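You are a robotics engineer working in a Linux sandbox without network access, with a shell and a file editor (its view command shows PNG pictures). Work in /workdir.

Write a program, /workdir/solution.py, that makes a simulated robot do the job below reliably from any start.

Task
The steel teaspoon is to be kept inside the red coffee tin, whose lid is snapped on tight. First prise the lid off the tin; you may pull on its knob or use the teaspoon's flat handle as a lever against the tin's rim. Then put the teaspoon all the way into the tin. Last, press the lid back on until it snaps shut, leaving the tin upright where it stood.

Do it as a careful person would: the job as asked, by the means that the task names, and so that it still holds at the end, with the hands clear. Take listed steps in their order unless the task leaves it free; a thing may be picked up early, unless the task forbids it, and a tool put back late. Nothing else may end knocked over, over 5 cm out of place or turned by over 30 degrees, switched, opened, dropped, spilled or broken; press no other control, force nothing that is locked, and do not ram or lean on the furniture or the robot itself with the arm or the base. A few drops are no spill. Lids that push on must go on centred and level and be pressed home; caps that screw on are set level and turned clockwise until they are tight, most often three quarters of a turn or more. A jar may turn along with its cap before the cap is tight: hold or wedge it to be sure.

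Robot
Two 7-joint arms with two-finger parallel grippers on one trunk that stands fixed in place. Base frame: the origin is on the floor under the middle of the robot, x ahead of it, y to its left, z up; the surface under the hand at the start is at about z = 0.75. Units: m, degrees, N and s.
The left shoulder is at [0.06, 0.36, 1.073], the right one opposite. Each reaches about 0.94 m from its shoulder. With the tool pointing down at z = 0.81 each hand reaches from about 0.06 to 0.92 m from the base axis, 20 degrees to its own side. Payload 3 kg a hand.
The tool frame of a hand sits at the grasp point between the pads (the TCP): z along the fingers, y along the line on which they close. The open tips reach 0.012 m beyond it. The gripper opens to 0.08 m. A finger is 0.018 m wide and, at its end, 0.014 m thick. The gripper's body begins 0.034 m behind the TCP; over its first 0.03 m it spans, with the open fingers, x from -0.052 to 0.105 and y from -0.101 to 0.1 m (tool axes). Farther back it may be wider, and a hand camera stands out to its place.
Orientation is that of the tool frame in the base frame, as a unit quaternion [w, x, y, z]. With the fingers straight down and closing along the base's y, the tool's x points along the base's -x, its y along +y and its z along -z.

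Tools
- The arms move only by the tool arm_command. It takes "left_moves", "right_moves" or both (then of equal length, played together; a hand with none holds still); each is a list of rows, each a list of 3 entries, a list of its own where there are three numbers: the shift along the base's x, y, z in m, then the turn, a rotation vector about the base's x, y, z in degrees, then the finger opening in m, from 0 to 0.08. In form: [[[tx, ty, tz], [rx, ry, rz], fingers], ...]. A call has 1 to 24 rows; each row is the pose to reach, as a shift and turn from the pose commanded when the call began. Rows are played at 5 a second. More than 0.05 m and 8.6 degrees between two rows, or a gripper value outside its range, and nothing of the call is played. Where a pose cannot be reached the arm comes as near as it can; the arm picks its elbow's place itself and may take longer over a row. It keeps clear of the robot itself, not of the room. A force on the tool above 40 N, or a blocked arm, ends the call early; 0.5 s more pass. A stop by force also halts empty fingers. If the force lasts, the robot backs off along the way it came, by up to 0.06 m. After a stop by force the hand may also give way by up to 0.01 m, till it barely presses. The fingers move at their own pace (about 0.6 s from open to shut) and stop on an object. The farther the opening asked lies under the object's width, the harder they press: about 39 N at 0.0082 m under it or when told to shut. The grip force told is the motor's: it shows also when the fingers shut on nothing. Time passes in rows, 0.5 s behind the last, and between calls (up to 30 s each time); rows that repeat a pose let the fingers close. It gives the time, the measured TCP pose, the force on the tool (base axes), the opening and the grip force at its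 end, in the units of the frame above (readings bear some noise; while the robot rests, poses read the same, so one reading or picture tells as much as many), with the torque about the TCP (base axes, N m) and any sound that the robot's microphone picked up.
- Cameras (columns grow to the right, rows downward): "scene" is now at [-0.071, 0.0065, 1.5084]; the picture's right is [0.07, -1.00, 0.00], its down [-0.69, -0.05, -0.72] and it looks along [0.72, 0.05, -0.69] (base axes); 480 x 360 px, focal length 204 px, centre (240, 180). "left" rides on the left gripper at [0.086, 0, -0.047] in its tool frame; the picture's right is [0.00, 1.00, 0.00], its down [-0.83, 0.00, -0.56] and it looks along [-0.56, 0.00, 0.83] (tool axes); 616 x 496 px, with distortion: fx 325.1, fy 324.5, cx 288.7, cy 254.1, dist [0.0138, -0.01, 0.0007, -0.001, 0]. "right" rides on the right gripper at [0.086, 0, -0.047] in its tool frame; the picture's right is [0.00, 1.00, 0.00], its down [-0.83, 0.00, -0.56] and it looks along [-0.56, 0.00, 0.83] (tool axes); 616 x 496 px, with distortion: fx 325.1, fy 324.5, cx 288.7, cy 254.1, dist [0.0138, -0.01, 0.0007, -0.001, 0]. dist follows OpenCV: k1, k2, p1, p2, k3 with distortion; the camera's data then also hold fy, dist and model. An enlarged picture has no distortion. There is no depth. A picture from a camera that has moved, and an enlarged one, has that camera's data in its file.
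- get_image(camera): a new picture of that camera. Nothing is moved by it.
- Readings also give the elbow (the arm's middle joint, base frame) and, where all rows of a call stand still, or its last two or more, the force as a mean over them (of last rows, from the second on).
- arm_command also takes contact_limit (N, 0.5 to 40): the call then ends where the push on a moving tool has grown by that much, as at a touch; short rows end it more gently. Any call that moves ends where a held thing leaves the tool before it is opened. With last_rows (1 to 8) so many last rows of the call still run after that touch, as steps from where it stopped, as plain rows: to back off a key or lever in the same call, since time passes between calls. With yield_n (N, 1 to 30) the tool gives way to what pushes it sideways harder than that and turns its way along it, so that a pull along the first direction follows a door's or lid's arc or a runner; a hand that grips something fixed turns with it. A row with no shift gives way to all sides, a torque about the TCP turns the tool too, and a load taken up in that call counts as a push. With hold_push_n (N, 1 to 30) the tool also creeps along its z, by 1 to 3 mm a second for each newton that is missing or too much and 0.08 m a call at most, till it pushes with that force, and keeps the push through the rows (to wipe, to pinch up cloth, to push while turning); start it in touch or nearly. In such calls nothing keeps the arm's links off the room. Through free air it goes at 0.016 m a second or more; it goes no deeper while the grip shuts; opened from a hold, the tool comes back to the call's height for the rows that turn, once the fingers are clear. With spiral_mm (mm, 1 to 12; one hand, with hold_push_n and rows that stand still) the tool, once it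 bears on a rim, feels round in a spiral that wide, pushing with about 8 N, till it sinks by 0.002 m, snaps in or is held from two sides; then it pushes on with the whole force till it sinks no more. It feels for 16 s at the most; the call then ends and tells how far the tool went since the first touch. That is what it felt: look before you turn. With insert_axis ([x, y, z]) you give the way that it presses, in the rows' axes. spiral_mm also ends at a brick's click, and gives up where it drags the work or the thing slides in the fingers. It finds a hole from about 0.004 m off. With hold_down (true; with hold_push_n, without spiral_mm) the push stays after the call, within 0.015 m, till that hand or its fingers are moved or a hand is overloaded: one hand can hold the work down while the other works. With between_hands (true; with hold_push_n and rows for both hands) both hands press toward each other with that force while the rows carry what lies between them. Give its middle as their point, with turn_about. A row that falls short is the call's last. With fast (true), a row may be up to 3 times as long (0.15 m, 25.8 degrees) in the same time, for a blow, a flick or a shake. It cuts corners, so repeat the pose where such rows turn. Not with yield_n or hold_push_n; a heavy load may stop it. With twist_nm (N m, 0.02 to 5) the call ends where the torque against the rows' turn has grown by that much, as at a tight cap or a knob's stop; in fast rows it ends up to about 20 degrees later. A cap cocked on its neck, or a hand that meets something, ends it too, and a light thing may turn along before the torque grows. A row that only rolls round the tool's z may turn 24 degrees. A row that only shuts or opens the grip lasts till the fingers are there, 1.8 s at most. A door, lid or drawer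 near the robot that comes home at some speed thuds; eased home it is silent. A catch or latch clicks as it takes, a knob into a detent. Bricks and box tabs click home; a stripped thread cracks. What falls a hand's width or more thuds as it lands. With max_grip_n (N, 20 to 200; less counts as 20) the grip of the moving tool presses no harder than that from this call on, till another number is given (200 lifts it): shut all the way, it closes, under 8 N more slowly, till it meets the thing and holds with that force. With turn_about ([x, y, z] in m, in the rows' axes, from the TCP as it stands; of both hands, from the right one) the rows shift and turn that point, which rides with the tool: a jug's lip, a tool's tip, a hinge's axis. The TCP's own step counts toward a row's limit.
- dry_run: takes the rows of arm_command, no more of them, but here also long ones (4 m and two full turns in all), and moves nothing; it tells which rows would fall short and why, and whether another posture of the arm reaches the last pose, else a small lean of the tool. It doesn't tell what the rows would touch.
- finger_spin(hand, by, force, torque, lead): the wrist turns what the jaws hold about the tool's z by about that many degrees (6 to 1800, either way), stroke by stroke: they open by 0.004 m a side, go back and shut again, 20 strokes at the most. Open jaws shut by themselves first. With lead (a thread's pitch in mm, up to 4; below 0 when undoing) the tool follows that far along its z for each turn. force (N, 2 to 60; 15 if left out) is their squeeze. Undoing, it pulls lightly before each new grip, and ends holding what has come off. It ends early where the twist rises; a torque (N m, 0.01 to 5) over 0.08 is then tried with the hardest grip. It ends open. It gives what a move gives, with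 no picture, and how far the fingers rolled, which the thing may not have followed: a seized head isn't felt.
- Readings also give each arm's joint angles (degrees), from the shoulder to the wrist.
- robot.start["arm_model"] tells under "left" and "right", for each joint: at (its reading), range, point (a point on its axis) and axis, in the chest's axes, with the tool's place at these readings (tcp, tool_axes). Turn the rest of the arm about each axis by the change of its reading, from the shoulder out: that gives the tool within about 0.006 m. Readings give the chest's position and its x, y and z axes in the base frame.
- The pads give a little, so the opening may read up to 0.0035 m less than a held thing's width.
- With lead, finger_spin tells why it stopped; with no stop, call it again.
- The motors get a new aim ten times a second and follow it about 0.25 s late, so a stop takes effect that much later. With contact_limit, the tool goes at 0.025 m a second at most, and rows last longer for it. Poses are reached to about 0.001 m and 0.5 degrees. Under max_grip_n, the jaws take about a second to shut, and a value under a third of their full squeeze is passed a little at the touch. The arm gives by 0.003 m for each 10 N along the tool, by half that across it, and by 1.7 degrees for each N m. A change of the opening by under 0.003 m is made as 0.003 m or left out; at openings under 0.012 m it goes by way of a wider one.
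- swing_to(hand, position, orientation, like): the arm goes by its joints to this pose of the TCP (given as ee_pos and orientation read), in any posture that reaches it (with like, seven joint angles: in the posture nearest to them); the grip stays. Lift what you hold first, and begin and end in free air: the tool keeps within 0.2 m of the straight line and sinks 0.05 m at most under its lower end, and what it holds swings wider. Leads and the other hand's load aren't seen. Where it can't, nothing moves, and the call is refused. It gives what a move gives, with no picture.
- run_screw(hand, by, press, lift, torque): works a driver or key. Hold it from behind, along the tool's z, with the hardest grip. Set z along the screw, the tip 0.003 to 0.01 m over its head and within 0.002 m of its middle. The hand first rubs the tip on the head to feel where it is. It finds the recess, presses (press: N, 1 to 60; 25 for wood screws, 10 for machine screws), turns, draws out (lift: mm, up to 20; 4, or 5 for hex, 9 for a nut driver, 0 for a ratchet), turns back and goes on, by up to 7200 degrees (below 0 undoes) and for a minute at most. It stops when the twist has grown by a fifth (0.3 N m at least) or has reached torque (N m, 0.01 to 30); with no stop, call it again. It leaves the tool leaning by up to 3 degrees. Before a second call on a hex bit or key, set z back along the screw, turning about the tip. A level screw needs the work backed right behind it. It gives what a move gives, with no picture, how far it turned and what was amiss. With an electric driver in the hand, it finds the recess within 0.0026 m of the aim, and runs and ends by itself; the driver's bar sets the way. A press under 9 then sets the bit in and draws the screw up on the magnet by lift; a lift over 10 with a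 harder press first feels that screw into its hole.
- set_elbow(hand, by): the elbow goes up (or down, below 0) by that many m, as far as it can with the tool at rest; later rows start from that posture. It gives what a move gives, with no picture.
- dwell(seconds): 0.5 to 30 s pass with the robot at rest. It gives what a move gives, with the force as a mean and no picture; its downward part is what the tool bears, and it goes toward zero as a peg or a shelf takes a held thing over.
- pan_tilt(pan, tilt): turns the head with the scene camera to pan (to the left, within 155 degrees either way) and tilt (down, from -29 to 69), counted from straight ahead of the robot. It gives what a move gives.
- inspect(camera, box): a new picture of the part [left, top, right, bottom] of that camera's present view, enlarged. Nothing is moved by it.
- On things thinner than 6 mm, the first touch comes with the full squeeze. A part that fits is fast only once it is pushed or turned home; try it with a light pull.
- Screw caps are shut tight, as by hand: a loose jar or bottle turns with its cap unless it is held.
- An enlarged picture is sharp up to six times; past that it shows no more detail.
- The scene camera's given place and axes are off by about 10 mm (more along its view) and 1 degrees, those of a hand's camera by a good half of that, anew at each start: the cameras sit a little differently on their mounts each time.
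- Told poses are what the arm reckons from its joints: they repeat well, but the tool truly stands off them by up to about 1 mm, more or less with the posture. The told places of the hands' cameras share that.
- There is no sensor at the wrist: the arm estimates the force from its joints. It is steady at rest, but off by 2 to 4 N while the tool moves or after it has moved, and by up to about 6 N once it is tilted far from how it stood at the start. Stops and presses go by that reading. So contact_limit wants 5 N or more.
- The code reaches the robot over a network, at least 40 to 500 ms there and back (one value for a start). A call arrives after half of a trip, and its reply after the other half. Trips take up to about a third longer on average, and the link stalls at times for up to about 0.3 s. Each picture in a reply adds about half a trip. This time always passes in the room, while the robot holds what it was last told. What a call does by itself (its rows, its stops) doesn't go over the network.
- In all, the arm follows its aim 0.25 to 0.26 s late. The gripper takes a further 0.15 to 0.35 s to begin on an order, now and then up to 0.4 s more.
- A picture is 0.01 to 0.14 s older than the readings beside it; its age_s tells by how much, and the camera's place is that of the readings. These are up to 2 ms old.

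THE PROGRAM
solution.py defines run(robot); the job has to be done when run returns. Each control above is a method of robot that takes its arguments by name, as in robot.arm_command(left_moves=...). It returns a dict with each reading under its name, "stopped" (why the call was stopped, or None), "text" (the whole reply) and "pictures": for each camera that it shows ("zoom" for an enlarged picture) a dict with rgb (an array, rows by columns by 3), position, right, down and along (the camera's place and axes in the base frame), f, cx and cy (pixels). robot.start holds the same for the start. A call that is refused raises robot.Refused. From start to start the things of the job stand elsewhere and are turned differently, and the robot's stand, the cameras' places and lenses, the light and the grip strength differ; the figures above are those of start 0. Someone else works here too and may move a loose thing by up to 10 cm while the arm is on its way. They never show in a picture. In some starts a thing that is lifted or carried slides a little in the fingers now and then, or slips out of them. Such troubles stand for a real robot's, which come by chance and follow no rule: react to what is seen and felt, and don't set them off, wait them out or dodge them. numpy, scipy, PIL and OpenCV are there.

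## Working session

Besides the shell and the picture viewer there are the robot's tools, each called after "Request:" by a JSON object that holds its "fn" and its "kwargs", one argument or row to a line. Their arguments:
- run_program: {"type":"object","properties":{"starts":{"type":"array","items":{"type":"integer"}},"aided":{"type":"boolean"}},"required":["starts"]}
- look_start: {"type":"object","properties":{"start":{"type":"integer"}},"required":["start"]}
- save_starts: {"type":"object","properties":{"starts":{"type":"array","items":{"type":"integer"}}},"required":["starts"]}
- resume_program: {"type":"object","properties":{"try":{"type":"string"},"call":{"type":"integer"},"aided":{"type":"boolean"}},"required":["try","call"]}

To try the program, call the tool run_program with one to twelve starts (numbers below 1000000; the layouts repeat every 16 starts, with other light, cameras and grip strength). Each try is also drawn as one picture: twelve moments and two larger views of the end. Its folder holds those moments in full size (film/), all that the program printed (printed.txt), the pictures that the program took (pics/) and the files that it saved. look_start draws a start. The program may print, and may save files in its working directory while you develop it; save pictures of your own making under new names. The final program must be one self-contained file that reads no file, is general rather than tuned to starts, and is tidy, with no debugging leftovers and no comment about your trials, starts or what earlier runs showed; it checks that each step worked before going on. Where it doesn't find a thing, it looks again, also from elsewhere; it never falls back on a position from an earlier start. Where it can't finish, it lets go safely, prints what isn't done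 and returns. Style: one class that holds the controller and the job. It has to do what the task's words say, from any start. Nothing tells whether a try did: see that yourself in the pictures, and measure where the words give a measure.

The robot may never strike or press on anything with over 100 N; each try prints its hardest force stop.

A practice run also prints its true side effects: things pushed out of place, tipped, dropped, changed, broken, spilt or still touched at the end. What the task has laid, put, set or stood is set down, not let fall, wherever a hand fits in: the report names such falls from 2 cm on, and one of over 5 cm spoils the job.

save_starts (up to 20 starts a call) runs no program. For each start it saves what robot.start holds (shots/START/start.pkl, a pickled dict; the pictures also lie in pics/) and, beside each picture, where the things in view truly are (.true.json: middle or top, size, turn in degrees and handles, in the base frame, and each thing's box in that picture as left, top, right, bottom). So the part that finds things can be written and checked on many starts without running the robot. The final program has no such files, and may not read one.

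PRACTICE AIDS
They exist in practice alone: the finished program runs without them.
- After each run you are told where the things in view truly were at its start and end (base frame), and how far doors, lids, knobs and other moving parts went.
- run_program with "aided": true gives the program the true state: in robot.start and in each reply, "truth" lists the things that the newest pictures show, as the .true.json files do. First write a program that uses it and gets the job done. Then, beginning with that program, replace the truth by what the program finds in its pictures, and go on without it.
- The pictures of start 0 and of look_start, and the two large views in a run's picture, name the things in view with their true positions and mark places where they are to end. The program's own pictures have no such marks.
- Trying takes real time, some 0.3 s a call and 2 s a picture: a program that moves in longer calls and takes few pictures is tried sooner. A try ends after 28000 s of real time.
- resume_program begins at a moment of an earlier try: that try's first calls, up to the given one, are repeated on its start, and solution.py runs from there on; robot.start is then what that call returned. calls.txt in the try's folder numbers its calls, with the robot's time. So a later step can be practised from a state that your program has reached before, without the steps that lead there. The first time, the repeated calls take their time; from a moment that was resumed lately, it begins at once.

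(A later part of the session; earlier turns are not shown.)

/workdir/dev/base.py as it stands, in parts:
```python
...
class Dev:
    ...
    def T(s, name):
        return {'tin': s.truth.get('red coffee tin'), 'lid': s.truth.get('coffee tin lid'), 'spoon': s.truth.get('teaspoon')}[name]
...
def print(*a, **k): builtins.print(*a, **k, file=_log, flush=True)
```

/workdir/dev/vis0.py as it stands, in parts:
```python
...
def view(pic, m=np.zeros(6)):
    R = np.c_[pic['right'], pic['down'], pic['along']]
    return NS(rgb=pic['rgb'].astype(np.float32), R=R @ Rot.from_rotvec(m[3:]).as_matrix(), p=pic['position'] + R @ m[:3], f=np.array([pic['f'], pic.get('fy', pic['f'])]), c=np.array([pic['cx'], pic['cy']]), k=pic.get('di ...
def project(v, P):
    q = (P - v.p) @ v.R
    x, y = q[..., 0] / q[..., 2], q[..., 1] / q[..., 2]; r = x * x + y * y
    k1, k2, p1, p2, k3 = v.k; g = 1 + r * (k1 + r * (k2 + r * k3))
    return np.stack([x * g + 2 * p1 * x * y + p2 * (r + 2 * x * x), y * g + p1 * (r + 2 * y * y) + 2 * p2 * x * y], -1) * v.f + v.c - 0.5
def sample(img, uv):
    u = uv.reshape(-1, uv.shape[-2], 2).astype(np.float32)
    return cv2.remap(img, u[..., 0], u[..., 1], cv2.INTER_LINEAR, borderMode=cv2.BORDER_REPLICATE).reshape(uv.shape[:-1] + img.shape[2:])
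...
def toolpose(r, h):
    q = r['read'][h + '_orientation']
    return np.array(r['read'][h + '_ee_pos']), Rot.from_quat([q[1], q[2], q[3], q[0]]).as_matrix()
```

```bash
cd /workdir/dev; cat > c3.py <<'EOF'
from vis0 import *
M=pickle.load(open('mounts.pkl','rb')); ims=[]
line=np.array([[0.008,0.0,0.0115],[0.008,0.014,0.0115],[0.009,0.014,-0.008],[0.0105,0.026,-0.028]])
for si,s in enumerate((7,11,15,12)):
  row=[]
  for i in (6,7,15):
    r=pickle.load(open(f'../runs/010_start{s}/rec{i:03d}.pkl','rb')); h=r['cam']; v=view(r['pic'],M[si*2+(h=='left')]); p,R=toolpose(r,h); w=r['read'][h+'_grip_width']
    im=cv2.resize(r['pic']['rgb'][...,::-1],None,fx=2,fy=2,interpolation=cv2.INTER_CUBIC)
    for sg in(1,-1):
        uv=project(v,p+((line+[0,w/2,0])*[1,sg,1])@R.T)
        cv2.polylines(im,[np.int32((uv*2+.5)*16)],False,(0,255,0),1,cv2.LINE_AA,4)
    row.append(im[660:,:] if i==6 else im[660:,420:800])
    if i==6: print((r['pic']['position']-p)@R, R.T@r['pic']['along'], r['pic']['f'],r['pic']['cx'],r['pic']['cy'])
  ims.append(np.hstack(row))
cv2.imwrite('../my/m.png',np.vstack(ims))
EOF
python3 c3.py
```

```text
[ 0.0852  0.0001 -0.047 ] [-0.5614 -0.0019  0.8275] 325.1 288.7 254.1
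[ 0.0854 -0.0004 -0.0467] [-0.5617 -0.0007  0.8272] 325.1 288.7 254.1
[ 0.0854 -0.0007 -0.0461] [-0.5622  0.0003  0.827 ] 325.1 288.7 254.1
[ 0.0859 -0.0004 -0.0467] [-0.5638  0.0011  0.8259] 325.1 288.7 254.1
```

View /workdir/my/m.png

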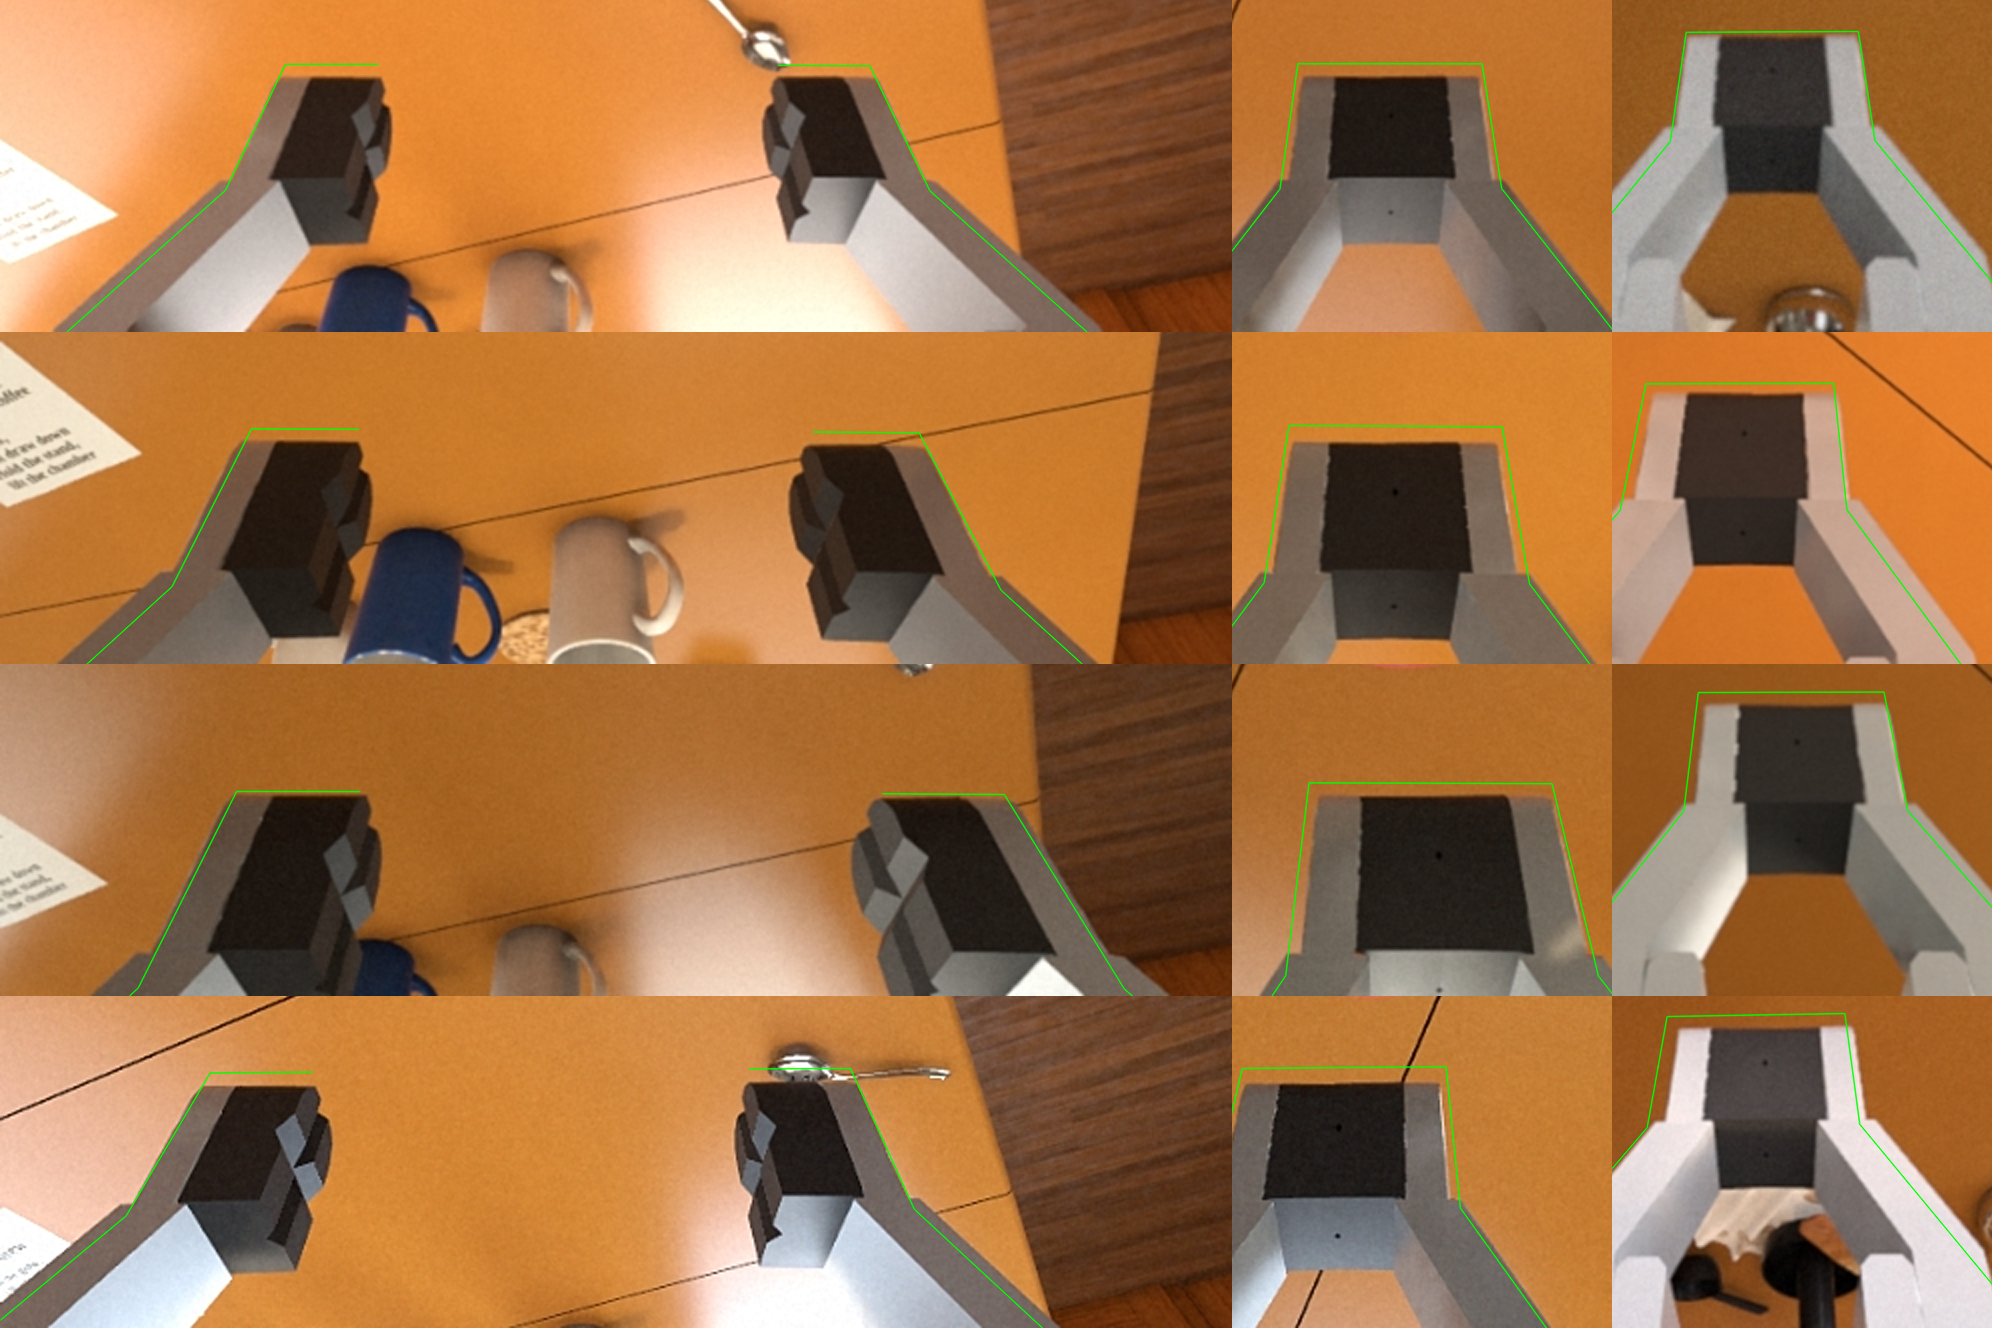

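```bash
cd /workdir/dev; cat > c4.py <<'EOF'
from vis0 import *
M=pickle.load(open('mounts.pkl','rb')); recs=[]
for si,s in enumerate((7,11,15,12)):
  rel=[]
  for i in range(1,17):
    r=pickle.load(open(f'../runs/010_start{s}/rec{i:03d}.pkl','rb')); h=r['cam']; r['v']=view(r['pic'],M[si*2+(h=='left')]); r['p'],r['R']=toolpose(r,h); r['w']=r['read'][h+'_grip_width']
    r['img']=cv2.GaussianBlur(r['v'].rgb,(0,0),0.7); recs.append(r); rel.append(np.r_[(r['pic']['position']-r['p'])@r['R'], r['R'].T@r['pic']['along']])
  print(np.mean(rel[:8],0),np.std(rel[:8],0)); 
def segs(g):
    return np.array([[[0.008,0.002,g[0]],[0.008,0.012,g[0]]],[[0.009,g[1],0.006],[0.009,g[2],-0.005]],[[0.009,g[3],-0.009],[0.0105,g[4],-0.022]],[[-0.009,0.001,g[5]],[-0.009,0.006,g[5]]],[[0.009,g[6],0.006],[0.009,g[7],-0.005]]])
g=np.array([0.009,0.0135,0.014,0.0165,0.024,-0.008,0.0085,0.0085])
t8=np.linspace(0,1,8)[:,None]
def pts(g,r):
    S=segs(g); P=(S[:,:1]*(1-t8)+S[:,1:]*t8)+[0,r['w']/2,0]; P=np.concatenate([P,P*[1,-1,1]]); return project(r['v'],r['p']+P@r['R'].T)
for rad in (6,4,3,2.5):
    obs=[]
    for r in recs:
        uv=pts(g,r); d=np.gradient(uv,axis=1); n=d[...,::-1]*[1,-1]; n/=np.linalg.norm(n,axis=-1,keepdims=True); uv=uv.reshape(-1,2); n=n.reshape(-1,2)
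        t=np.arange(-rad-1,rad+1.01,0.25); pr=sample(r['img'],uv[:,None]+t[:,None]*n[:,None]); e=np.linalg.norm(pr[:,:-8]-pr[:,8:],axis=-1); j=e.argmax(1)
        keep=(e.max(1)>15)&(j>0)&(j<e.shape[1]-1)&(uv[:,1]<490)&(uv[:,0]>4)&(uv[:,0]<611); obs.append((keep,n,uv+t[4:-4][j][:,None]*n))
    def f(g): return np.concatenate([(((pts(g,r).reshape(-1,2)-e)*n).sum(1))[k] for r,(k,n,e) in zip(recs,obs)])
    res=least_squares(f,g,loss='soft_l1',f_scale=1,x_scale=0.001); g=res.x; print(rad,np.median(abs(res.fun)),len(res.fun),g*1000, np.mean([k.reshape(2,5,8).mean((0,2)) for k,_,_ in obs],0))
EOF
python3 c4.py
cat > c5.py <<'EOF'
from vis0 import *
import json
M=pickle.load(open('mounts.pkl','rb'))
def load(f):
    j=json.load(open(f+'.json')); p={k:(np.array(x) if isinstance(x,list) else x) for k,x in j.items()}; p['rgb']=cv2.imread(f+'.png')[...,::-1].copy(); return p
c=np.array([0.652,0.106,0.75]); a=np.radians(109); ux=np.array([np.cos(a),np.sin(a),0]); uy=np.array([-np.sin(a),np.cos(a),0]); uz=np.array([0,0,1.])
X=np.arange(-0.08,0.08,0.0001); out=[]
for f,ax,z0 in (('../runs/006_start7/pics/003_zoom',uy,0.010),('../runs/006_start7/pics/008_zoom',uz,0.0)):
    v=view(load(f),M[1]*[1,1,1,0,0,0]); R0=np.c_[load(f)['right'],load(f)['down'],load(f)['along']]
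    # mount is given in the un-zoomed camera's axes
    g=load(f.replace('003_zoom','002_left').replace('008_zoom','007_left')); v0=view(g,M[1]); Rg=np.c_[g['right'],g['down'],g['along']]
    v.p=v0.p; v.R=v0.R@Rg.T@R0
    Y=np.arange(0.025,-0.02,-0.0001); P=c+z0*uz+X[None,:,None]*ux+Y[:,None,None]*ax
    im=sample(v.rgb,project(v,P)).astype(np.uint8)[...,::-1].copy()
    for x in range(-80,80,10): cv2.line(im,(x*10+800,0),(x*10+800,450),(0,255,0),1); cv2.putText(im,str(x),(x*10+802,12),0,.45,(255,255,255))
    for y in range(-20,25,5): cv2.line(im,(0,250-y*10),(1600,250-y*10),(0,160,0),1); cv2.putText(im,str(y),(2,248-y*10),0,.45,(255,255,255))
    out.append(im)
cv2.imwrite('../my/m.png',np.vstack(out))
EOF
ls ../runs/006_start7/pics/*.png | head -8; python3 c5.py
```

```text
[ 0.0856  0.0003 -0.0468 -0.5629 -0.0003  0.8265] [0.0003 0.0002 0.0002 0.0008 0.001  0.0005]
[ 0.0853 -0.0001 -0.0465 -0.5619 -0.0009  0.8272] [0.0004 0.0003 0.0003 0.0008 0.0006 0.0006]
[ 0.0855 -0.0002 -0.0466 -0.5616 -0.001   0.8274] [0.0003 0.0003 0.0002 0.0005 0.0011 0.0004]
[ 0.0857 -0.0004 -0.0466 -0.5629  0.0008  0.8265] [0.0002 0.0001 0.0002 0.001  0.0007 0.0007]
6 1.699924199625047 3737 [ 9.4531 13.767  13.8812 16.5876 24.1167 -6.9744  8.8615  8.868 ] [0.8877 0.8838 0.6602 0.3574 0.8604]
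4 1.3242253721209591 3582 [ 9.4563 13.8198 13.8389 16.4906 24.1646 -6.4694  8.8932  8.9156] [0.873  0.7607 0.543  0.542  0.7793]
3 1.153492152091683 3270 [ 9.429  13.7812 13.8161 16.4618 24.1719 -6.3318  8.8802  8.9346] [0.8105 0.6172 0.4473 0.6719 0.6465]
2.5 0.9866761736131302 2944 [ 9.3978 13.7935 13.7526 16.4497 24.1517 -6.2943  8.8707  8.9602] [0.7451 0.5117 0.4014 0.6504 0.5664]
../runs/006_start7/pics/000_left.png
../runs/006_start7/pics/000_right.png
../runs/006_start7/pics/000_scene.png
../runs/006_start7/pics/002_left.png
../runs/006_start7/pics/003_zoom.png
../runs/006_start7/pics/007_left.png
../runs/006_start7/pics/008_zoom.png
../runs/006_start7/pics/012_left.png
```

View /workdir/my/m.png

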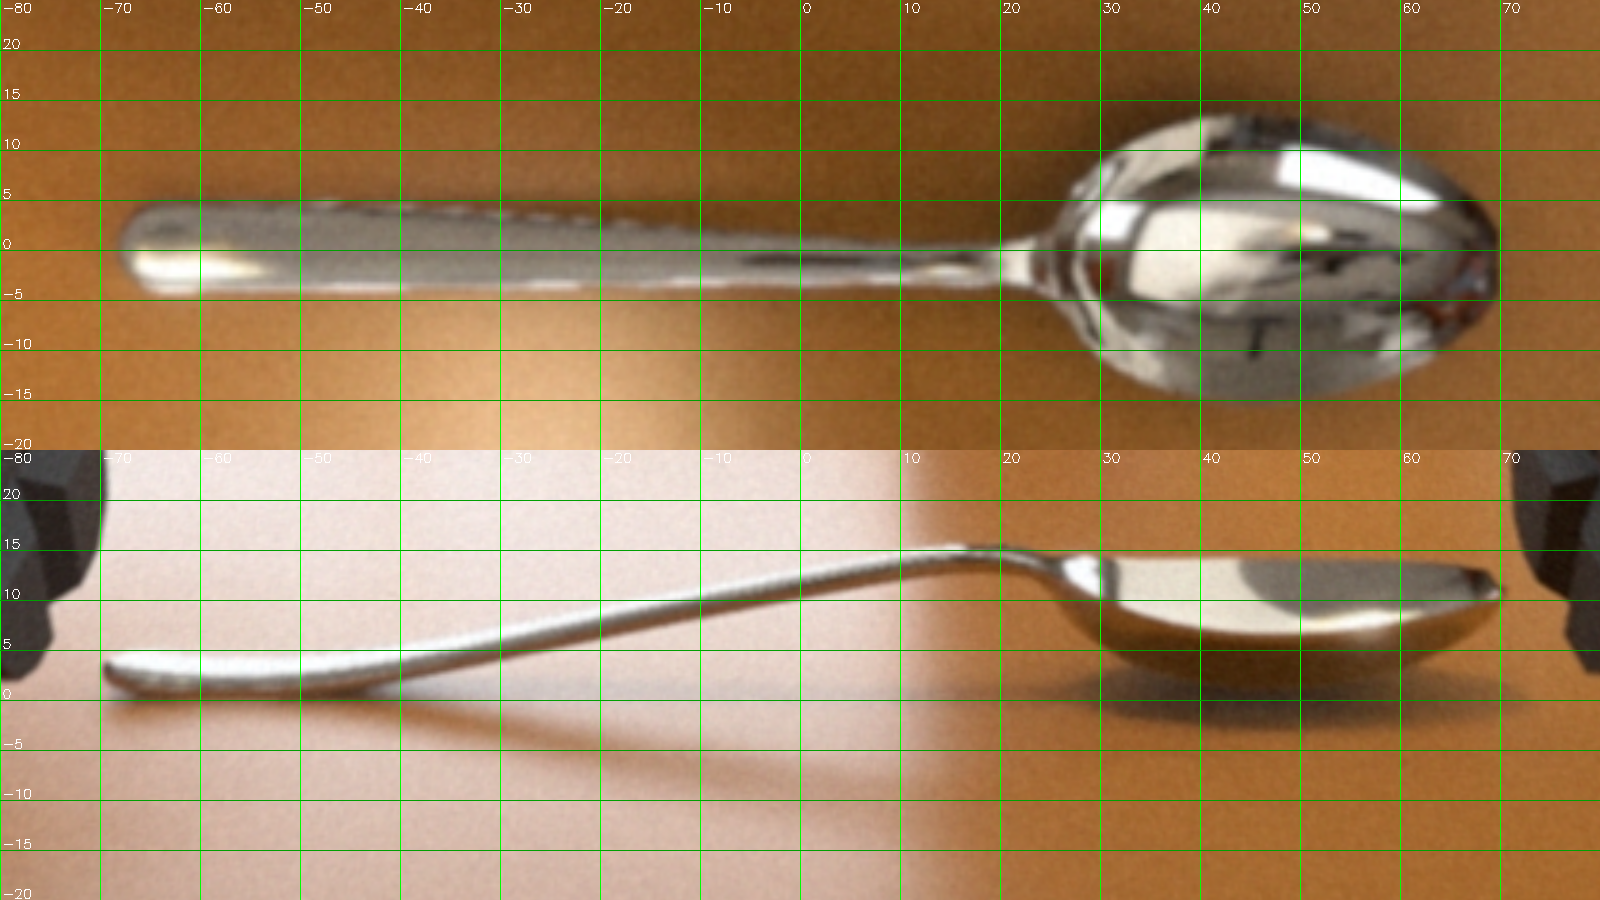

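```bash
cd /workdir && ls -la . dev && cat dev/base.py && cat dev/e5.py
```

```text
.:
total 44
drwxr-xr-x  8 agent agent 4096 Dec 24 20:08 .
drwxr-xr-x 22 root  root  4096 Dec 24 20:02 ..
drwxr-xr-x  2 agent agent 4096 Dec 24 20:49 dev
-rwxr-xr-x  1 agent agent   79 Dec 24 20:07 mk.sh
drwxr-xr-x  2 agent agent 4096 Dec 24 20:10 my
drwxr-xr-x  2 agent agent 4096 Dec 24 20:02 pics
drwxr-xr-x 21 agent agent 4096 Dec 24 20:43 runs
drwxr-xr-x 18 agent agent 4096 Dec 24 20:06 shots
-rw-r--r--  1 agent agent 7334 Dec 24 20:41 solution.py
drwxr-xr-x  3 agent agent 4096 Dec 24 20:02 start0

dev:
total 76
drwxr-xr-x 2 agent agent 4096 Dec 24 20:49 .
drwxr-xr-x 8 agent agent 4096 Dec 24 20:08 ..
-rw-r--r-- 1 agent agent 5428 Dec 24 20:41 base.py
-rw-r--r-- 1 agent agent  801 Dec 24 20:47 c1.py
-rw-r--r-- 1 agent agent 2968 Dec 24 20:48 c2.py
-rw-r--r-- 1 agent agent  894 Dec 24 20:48 c3.py
-rw-r--r-- 1 agent agent 1817 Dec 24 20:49 c4.py
-rw-r--r-- 1 agent agent 1357 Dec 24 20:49 c5.py
-rw-r--r-- 1 agent agent 1279 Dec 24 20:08 e1.py
-rw-r--r-- 1 agent agent  682 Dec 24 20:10 e2.py
-rw-r--r-- 1 agent agent  971 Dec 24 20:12 e3.py
-rw-r--r-- 1 agent agent 1354 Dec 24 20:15 e4.py
-rw-r--r-- 1 agent agent 3950 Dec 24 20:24 e5.py
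-rw-r--r-- 1 agent agent 1906 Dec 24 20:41 e6.py
-rw-r--r-- 1 agent agent 1090 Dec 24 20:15 kin.py
-rw-r--r-- 1 agent agent  628 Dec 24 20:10 mont.py
-rw-r--r-- 1 agent agent  537 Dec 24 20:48 mounts.pkl
-rw-r--r-- 1 agent agent 2267 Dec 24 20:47 vis0.py
import numpy as np, cv2, pickle
from scipy.spatial.transform import Rotation as Rot
np.set_printoptions(precision=4, suppress=True, linewidth=160)
DOWN = np.diag([-1.0, 1.0, -1.0])
def rx(d): return Rot.from_euler('x', d, degrees=True).as_matrix()
def ry(d): return Rot.from_euler('y', d, degrees=True).as_matrix()
def rz(d): return Rot.from_euler('z', d, degrees=True).as_matrix()
def tool(yaw=0, pitch=0, roll=0):
    "pitch: fingers lean outward along the heading yaw; roll about tool z"
    return rz(yaw) @ ry(-pitch) @ DOWN @ rz(roll)
class Dev:
    def __init__(s, robot):
        s.r = robot; s.last = robot.start; s.cmd = {}; s.g = {}
        s.truth = {}
        s.take(robot.start)
        for h in ('left', 'right'):
            s.cmd[h] = s.pose(h); s.g[h] = s.last[h + '_grip_width']
            if s.last[h + '_grip_force'] > 5: s.g[h] = 0.0
    def take(s, rep):
        if 'left_ee_pos' in rep: s.last = rep
        t = rep.get('truth')
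        if t:
            if isinstance(t, dict): t = t.get('things', t)
            if isinstance(t, dict):
                t = [o for v in t.values() for o in (v['things'] if isinstance(v, dict) else v)]
            for o in t: s.truth[o['name']] = o
        return rep
    def pose(s, h):
        q = s.last[h + '_orientation']
        return np.array(s.last[h + '_ee_pos']), Rot.from_quat([q[1], q[2], q[3], q[0]]).as_matrix()
    def F(s, h): return np.array(s.last[h + '_contact_force'])
    def show(s, tag, hands=('left', 'right')):
        L = s.last
        for h in hands:
            print(f"{tag:14s} t={L['clock']:.1f} {h[0]} p={np.array(L[h+'_ee_pos'])} F={np.array(L[h+'_contact_force'])} M={np.array(L[h+'_moment'])} w={L[h+'_grip_width']} gf={L[h+'_grip_force']}", 'STOP:' + str(L['stopped'])[:70] if L.get('stopped') else '')
        extra = [l for l in L['text'].split('\n') if not l.startswith(('left_', 'right_', 'clock', 'chest', 'head', 'stopped', 'right joints allow', 'left joints allow'))]
        if extra: print('     ', ' | '.join(extra)[:600])
    def go(s, step=0.04, ang=7.5, hold=0, quiet=False, tag='go', **kw):
        goals = {h: kw.pop(h) for h in ('left', 'right') if h in kw}
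        n = 1; plan = {}
        for h, gl in goals.items():
            p0, R0 = s.cmd[h]
            p = p0 if gl[0] is None else np.array(gl[0], float)
            R = R0 if len(gl) < 2 or gl[1] is None else gl[1]
            g = s.g[h] if len(gl) < 3 or gl[2] is None else gl[2]
            rv = Rot.from_matrix(R @ R0.T).as_rotvec(degrees=True)
            n = max(n, int(np.ceil(np.linalg.norm(p - p0) / step - 1e-6)), int(np.ceil(np.linalg.norm(rv) / ang - 1e-6)))
            plan[h] = (p - p0, rv, g)
        done = 0; tot = n + hold
        while done < tot:
            k = min(24, tot - done); args = {}
            for h, (d, rv, g) in plan.items():
                fr = [(min(done + i + 1, n) - min(done, n)) / n for i in range(k)]
                args[h + '_moves'] = [[(d * f).tolist(), (rv * f).tolist(), float(g)] for f in fr]
            rep = s.take(s.r.arm_command(**args, **kw))
            for h, (d, rv, g) in plan.items():
                s.g[h] = g
                p0, R0 = s.cmd[h]
                s.cmd[h] = (p0 + d * fr[-1], Rot.from_rotvec(rv * fr[-1], degrees=True).as_matrix() @ R0)
                if rep.get('stopped') or 'hold_push_n' in kw or 'yield_n' in kw: s.cmd[h] = s.pose(h)
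            done += k
            if rep.get('stopped'): break
        if not quiet: s.show(tag, tuple(goals))
        return rep
    def img(s, cam):
        rep = s.take(s.r.get_image(camera=cam)); return rep['pictures'][cam]
    def rec(s, cam, tag):
        pic = s.img(cam); s.n = getattr(s, 'n', 0) + 1
        pickle.dump(dict(cam=cam, tag=tag, pic=pic, read={k: v for k, v in s.last.items() if k != 'pictures'}, truth=dict(s.truth)), open(f'rec{s.n:03d}.pkl', 'wb'))
    def zoom(s, cam, box):
        box = np.clip(box, 0, [616, 496, 616, 496] if cam != 'scene' else [480, 360, 480, 360])
        rep = s.take(s.r.inspect(camera=cam, box=[int(b) for b in box])); return rep['pictures']['zoom']
    def proj(s, pic, P):
        d = np.asarray(P) - pic['position']
        return np.array([pic['cx'] + pic['f'] * d @ pic['right'] / (d @ pic['along']), pic['cy'] + pic['f'] * d @ pic['down'] / (d @ pic['along'])])
    def T(s, name):
        return {'tin': s.truth.get('red coffee tin'), 'lid': s.truth.get('coffee tin lid'), 'spoon': s.truth.get('teaspoon')}[name]
    def tell(s, cam='scene'):
        s.img(cam)
        if not hasattr(s, 'old'): s.old = {}
        for n in ('tin', 'lid', 'spoon'):
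            o = s.T(n)
            if o:
                t = f"       {n} {o['centre']} yaw {o['yaw']} tilt {o['tilt']} {o['foot_top_z']}"
                if s.old.get(n) != t: print(t)
                s.old[n] = t
SH = {'left': np.array([0.06, 0.36, 1.073]), 'right': np.array([0.06, -0.36, 1.073])}
def heading(h, p): return np.degrees(np.arctan2(p[1] - SH[h][1], p[0] - SH[h][0]))
def stretch(h, p, R):
    z = R[:, 2]; f = np.asarray(p) - 0.207 * z - SH[h]
    r = f - (f @ z) * z
    return np.linalg.norm(f - 0.088 * r / np.linalg.norm(r))
def lean_for(h, pts, lo=0):
    hd = heading(h, pts[0])
    for L in range(lo, 50, 2):
        if all(stretch(h, p, tool(hd, L)) < 0.705 for p in pts): break
    return hd, L
import builtins
_log = open('log.txt', 'w')
def print(*a, **k): builtins.print(*a, **k, file=_log, flush=True)
def run(robot):
    d = Dev(robot); Z = np.array([0, 0, 1.0])
    c = np.array(d.T('tin')['centre']); c[2] = 0
    hd, L = lean_for('right', [c + 0.9135 * Z, c + 0.98 * Z]); R = tool(hd, L); print('lean', hd, L)
    d.go(right=(c + 0.98 * Z, R, 0.05)); d.tell('right')
    c = np.array(d.T('tin')['centre']); c[2] = 0
    d.go(right=(c + 0.9135 * Z, R, 0.05), step=0.02)
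    d.img('right')
    d.go(right=(None, None, 0.0), hold=4, tag='grip')
    d.go(right=(c + 0.955 * Z,), step=0.01, tag='lift'); d.tell('right')
    park = np.array([0.6, -0.33, 0])
    d.go(right=(park + 0.955 * Z,), step=0.03); d.tell('right')
    d.go(right=(park + 0.80 * Z,), step=0.03)
    d.go(right=(park + 0.788 * Z,), step=0.002, contact_limit=6, tag='down')
    d.go(right=(None, None, 0.05), hold=2)
    d.go(right=(park + 0.86 * Z,)); d.tell('right')
    d.go(right=(park + 1.0 * Z,))
    # spoon
    d.tell('left'); cur = 0
    for k in range(3):
        sp = d.T('spoon'); s = np.array(sp['centre']); s[2] = 0
        spin = sp['yaw'] - 180; h0 = heading('left', s)
        spin = (spin - h0 + 225) % 360 - 225; spin = np.clip(spin, -205, 115) + h0
        d.go(left=(s + 0.95 * Z, tool((spin + cur) / 2), 0.03)); cur = spin
        d.go(left=(s + 0.86 * Z, tool(spin), 0.03)); d.tell('left')
        d.go(left=(s + 0.785 * Z,), step=0.03); d.tell('left')
        d.go(left=(s + 0.7655 * Z,), step=0.003, contact_limit=6); d.tell('left')
        if np.linalg.norm((d.T('spoon')['centre'] - s)[:2]) < 0.005: break
        d.go(left=(s + 0.86 * Z,), step=0.03)
    d.go(left=(None, None, 0.0), hold=4, tag='grip'); d.tell('left')
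    d.go(left=(s + 0.95 * Z,), step=0.03); d.tell('left')
    H = np.array([0.52, 0.0, 0.97]); RL = tool(-90, 45)
    d.go(left=(H, tool((spin - 90) / 2, 10)))
    d.go(left=(H, RL)); d.tell('left')
    g = H + RL @ [-0.063, 0, 0.013]
    zr = RL @ [np.cos(0.1), 0, -np.sin(0.1)]; xr = np.array([-1.0, 0, 0]); RR = np.c_[xr, np.cross(zr, xr), zr]
    d.go(right=(g - 0.08 * zr, RR, 0.05)); d.tell('right'); d.img('scene')
    d.go(right=(g, RR, 0.05), step=0.02); d.tell('right'); d.img('scene')
    d.go(right=(None, None, 0.0), hold=4, tag='grip'); d.show('x', ['left']); d.tell('right')
    d.go(left=(None, None, 0.04), hold=3); d.show('x', ['right']); d.tell('right')
    d.go(left=(H - 0.08 * RL[:, 2],)); d.tell('left')
    d.go(left=([0.5, 0.3, 1.1], tool(0)))
    d.tell('right')
    Ri = tool(hd, 20); u = rz(hd) @ [1, 0, 0]; off = 0.133 * Ri[:, 2]
    d.go(right=(g + 0.08 * Z, Ri), step=0.03)
    d.go(right=(c + 0.92 * Z - off, Ri), step=0.03); d.tell('right')
    d.go(right=(c + 0.885 * Z - off, Ri), step=0.03)
    d.go(right=(c + 0.027 * u + 0.77 * Z - off, Ri), step=0.02); d.tell('right')
    d.go(right=(c + 0.027 * u + 0.748 * Z - off, Ri), step=0.002, contact_limit=5, tag='touch'); d.tell('right')
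    d.go(right=(None, None, 0.012), hold=4); d.tell('right')
    d.go(right=(d.cmd['right'][0] + 0.1 * Z,), step=0.02); d.tell('right')
    # lid
    lid = np.array(d.T('lid')['centre']); lid[2] = 0
    d.go(right=(lid + 0.98 * Z, R, 0.05))
    d.go(right=(lid + 0.86 * Z, R, 0.05)); d.tell('right')
    lid = np.array(d.T('lid')['centre']); lid[2] = 0
    d.go(right=(lid + 0.7925 * Z, R, 0.05), step=0.02)
    d.go(right=(None, None, 0.0), hold=4, tag='grip'); d.img('right')
    d.go(right=(lid + 0.955 * Z,), step=0.03)
    d.go(right=(c + 0.955 * Z,), step=0.03); d.tell('right')
    e = np.array(d.T('tin')['centre']) - d.T('lid')['centre']; e[2] = 0; c = c + e
    d.go(right=(c + 0.935 * Z,), step=0.01); d.tell('right')
    d.go(right=(c + 0.905 * Z,), step=0.003, contact_limit=12, tag='press'); d.tell('right')
    d.go(right=(None, None, 0.05), hold=3); d.tell('right')
    d.go(right=(c + 0.95 * Z,)); d.tell('right')
    d.go(right=(None, None, 0.0), hold=3)
    d.go(right=(c + 0.915 * Z,), step=0.003, contact_limit=18, tag='press'); d.tell('right')
    d.go(right=(c + 1.0 * Z,)); d.tell('right')
```

```bash
cd /workdir && cat dev/vis0.py dev/kin.py dev/mont.py; ls runs; cat shots/0/pics/*scene*.true.json | head -80
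```

```text
import numpy as np, cv2, pickle, glob
from types import SimpleNamespace as NS
from scipy.spatial.transform import Rotation as Rot
from scipy.optimize import least_squares
np.set_printoptions(precision=4, suppress=True, linewidth=160)
def view(pic, m=np.zeros(6)):
    R = np.c_[pic['right'], pic['down'], pic['along']]
    return NS(rgb=pic['rgb'].astype(np.float32), R=R @ Rot.from_rotvec(m[3:]).as_matrix(), p=pic['position'] + R @ m[:3], f=np.array([pic['f'], pic.get('fy', pic['f'])]), c=np.array([pic['cx'], pic['cy']]), k=pic.get('dist', np.zeros(5)))
def project(v, P):
    q = (P - v.p) @ v.R
    x, y = q[..., 0] / q[..., 2], q[..., 1] / q[..., 2]; r = x * x + y * y
    k1, k2, p1, p2, k3 = v.k; g = 1 + r * (k1 + r * (k2 + r * k3))
    return np.stack([x * g + 2 * p1 * x * y + p2 * (r + 2 * x * x), y * g + p1 * (r + 2 * y * y) + 2 * p2 * x * y], -1) * v.f + v.c - 0.5
def sample(img, uv):
    u = uv.reshape(-1, uv.shape[-2], 2).astype(np.float32)
    return cv2.remap(img, u[..., 0], u[..., 1], cv2.INTER_LINEAR, borderMode=cv2.BORDER_REPLICATE).reshape(uv.shape[:-1] + img.shape[2:])
def redness(rgb):
    R, G, B = cv2.GaussianBlur(rgb, (0, 0), 0.8).transpose(2, 0, 1)
    return (R - 2 * G + np.minimum(B, R)) / (R + G + B + 15)
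def rings(prof, n=120):
    a = np.linspace(0, 2 * np.pi, n, endpoint=False); prof = np.array(prof)
    return np.stack([prof[:, :1] * np.cos(a), prof[:, :1] * np.sin(a), prof[:, 1:] + 0 * a], -1).reshape(-1, 3)
def hull(v, P, step=4):
    uv = project(v, P); i = cv2.convexHull(uv.astype(np.float32), returnPoints=False).ravel(); i = np.r_[i, i[0]]
    s = np.r_[0, np.cumsum(np.linalg.norm(np.diff(uv[i], axis=0), axis=1))]; t = np.arange(0, s[-1], step)
    Q = np.stack([np.interp(t, s, P[i, k]) for k in range(3)], -1)
    q = project(v, Q); d = np.roll(q, -1, 0) - np.roll(q, 1, 0); n = d[:, ::-1] * [1, -1]; n /= np.linalg.norm(n, axis=1)[:, None]
    if ((q - q.mean(0)) * n).sum() < 0: n = -n
    return Q, n, uv[i].astype(np.float32)
def inside(poly, uv, m=0): return np.array([cv2.pointPolygonTest(poly, (float(a), float(b)), True) > m for a, b in uv])
def toolpose(r, h):
    q = r['read'][h + '_orientation']
    return np.array(r['read'][h + '_ee_pos']), Rot.from_quat([q[1], q[2], q[3], q[0]]).as_matrix()
import numpy as np, pickle
from scipy.spatial.transform import Rotation as Rot
from scipy.optimize import least_squares
S = pickle.load(open('/workdir/shots/0/start.pkl', 'rb'))
def fk(h, q):
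    m = S['arm_model'][h]; R = np.eye(3); t = np.zeros(3); pts=[]
    for a, p, q0, qi in zip(m['axis'], m['point'], m['at'], q):
        a = np.array(a) / np.linalg.norm(a); p = np.array(p)
        pts.append(R@p+t+[0,0,1.073])
        Ri = Rot.from_rotvec(a * np.radians(qi - q0)).as_matrix()
        t = R @ (p - Ri @ p) + t; R = R @ Ri
    return R @ np.array(m['tcp']) + t + [0, 0, 1.073], R @ np.array(m['tool_axes']).T, np.array(pts)
def ik(h, p, R, q0=None):
    m = S['arm_model'][h]; rg = np.array(m['range'])
    q0 = np.array(m['at'] if q0 is None else q0)
    def f(q):
        pp, RR, _ = fk(h, q)
        return np.r_[(pp - p) * 1000, Rot.from_matrix(RR @ R.T).as_rotvec() * 200, (q - q0) * 0.002]
    r = least_squares(f, np.clip(q0, rg[:, 0] + .1, rg[:, 1] - .1), bounds=(rg[:, 0], rg[:, 1]))
    return r.x, np.linalg.norm(r.fun[:3]), np.degrees(np.linalg.norm(r.fun[3:6]) / 200)
import sys, cv2, numpy as np
out=sys.argv[1]; cols=int(sys.argv[2]); w=int(sys.argv[3]); fs=sys.argv[4:]
ims=[]
for f in fs:
    im=cv2.imread(f); h=int(w*0.805)
    s=min(w/im.shape[1],h/im.shape[0]); im=cv2.resize(im,None,fx=s,fy=s,interpolation=cv2.INTER_AREA if s<1 else cv2.INTER_CUBIC)
    c=np.zeros((h,w,3),np.uint8); c[:im.shape[0],:im.shape[1]]=im[:h,:w]
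    p=f.split('/'); cv2.putText(c,(p[-3] if len(p)>2 else '')+' '+p[-1][:-4],(4,14),0,0.45,(0,255,255),1); ims.append(c)
while len(ims)%cols: ims.append(np.zeros_like(ims[0]))
cv2.imwrite(out,np.vstack([np.hstack(ims[i:i+cols]) for i in range(0,len(ims),cols)]))
002_start7
003_start5
004_start7
005_start7
006_start7
007_start7
008_start7
009_start0
009_start1
009_start12
009_start13
009_start3
009_start5
009_start8
009_start9
010_start11
010_start12
010_start15
010_start7
{"time_s": 0.0, "things": [{"name": "red coffee tin", "centre": [0.844, -0.033, 0.817], "size": [0.106, 0.106, 0.135], "yaw": -160.0, "tilt": 0, "foot_top_z": [0.75, 0.885], "box": [249, 149, 270, 171]}, {"name": "teaspoon", "centre": [0.803, 0.192, 0.757], "size": [0.14, 0.029, 0.014], "yaw": 145.0, "tilt": 0, "foot_top_z": [0.75, 0.764], "handles": [[0.819, 0.181, 0.757]], "box": [209, 161, 227, 173]}, {"name": "coffee tin lid", "centre": [0.844, -0.033, 0.893], "size": [0.112, 0.112, 0.044], "yaw": -160.0, "tilt": 0, "foot_top_z": [0.871, 0.915], "handles": [[0.844, -0.033, 0.91]], "box": [250, 139, 271, 153]}]}
```

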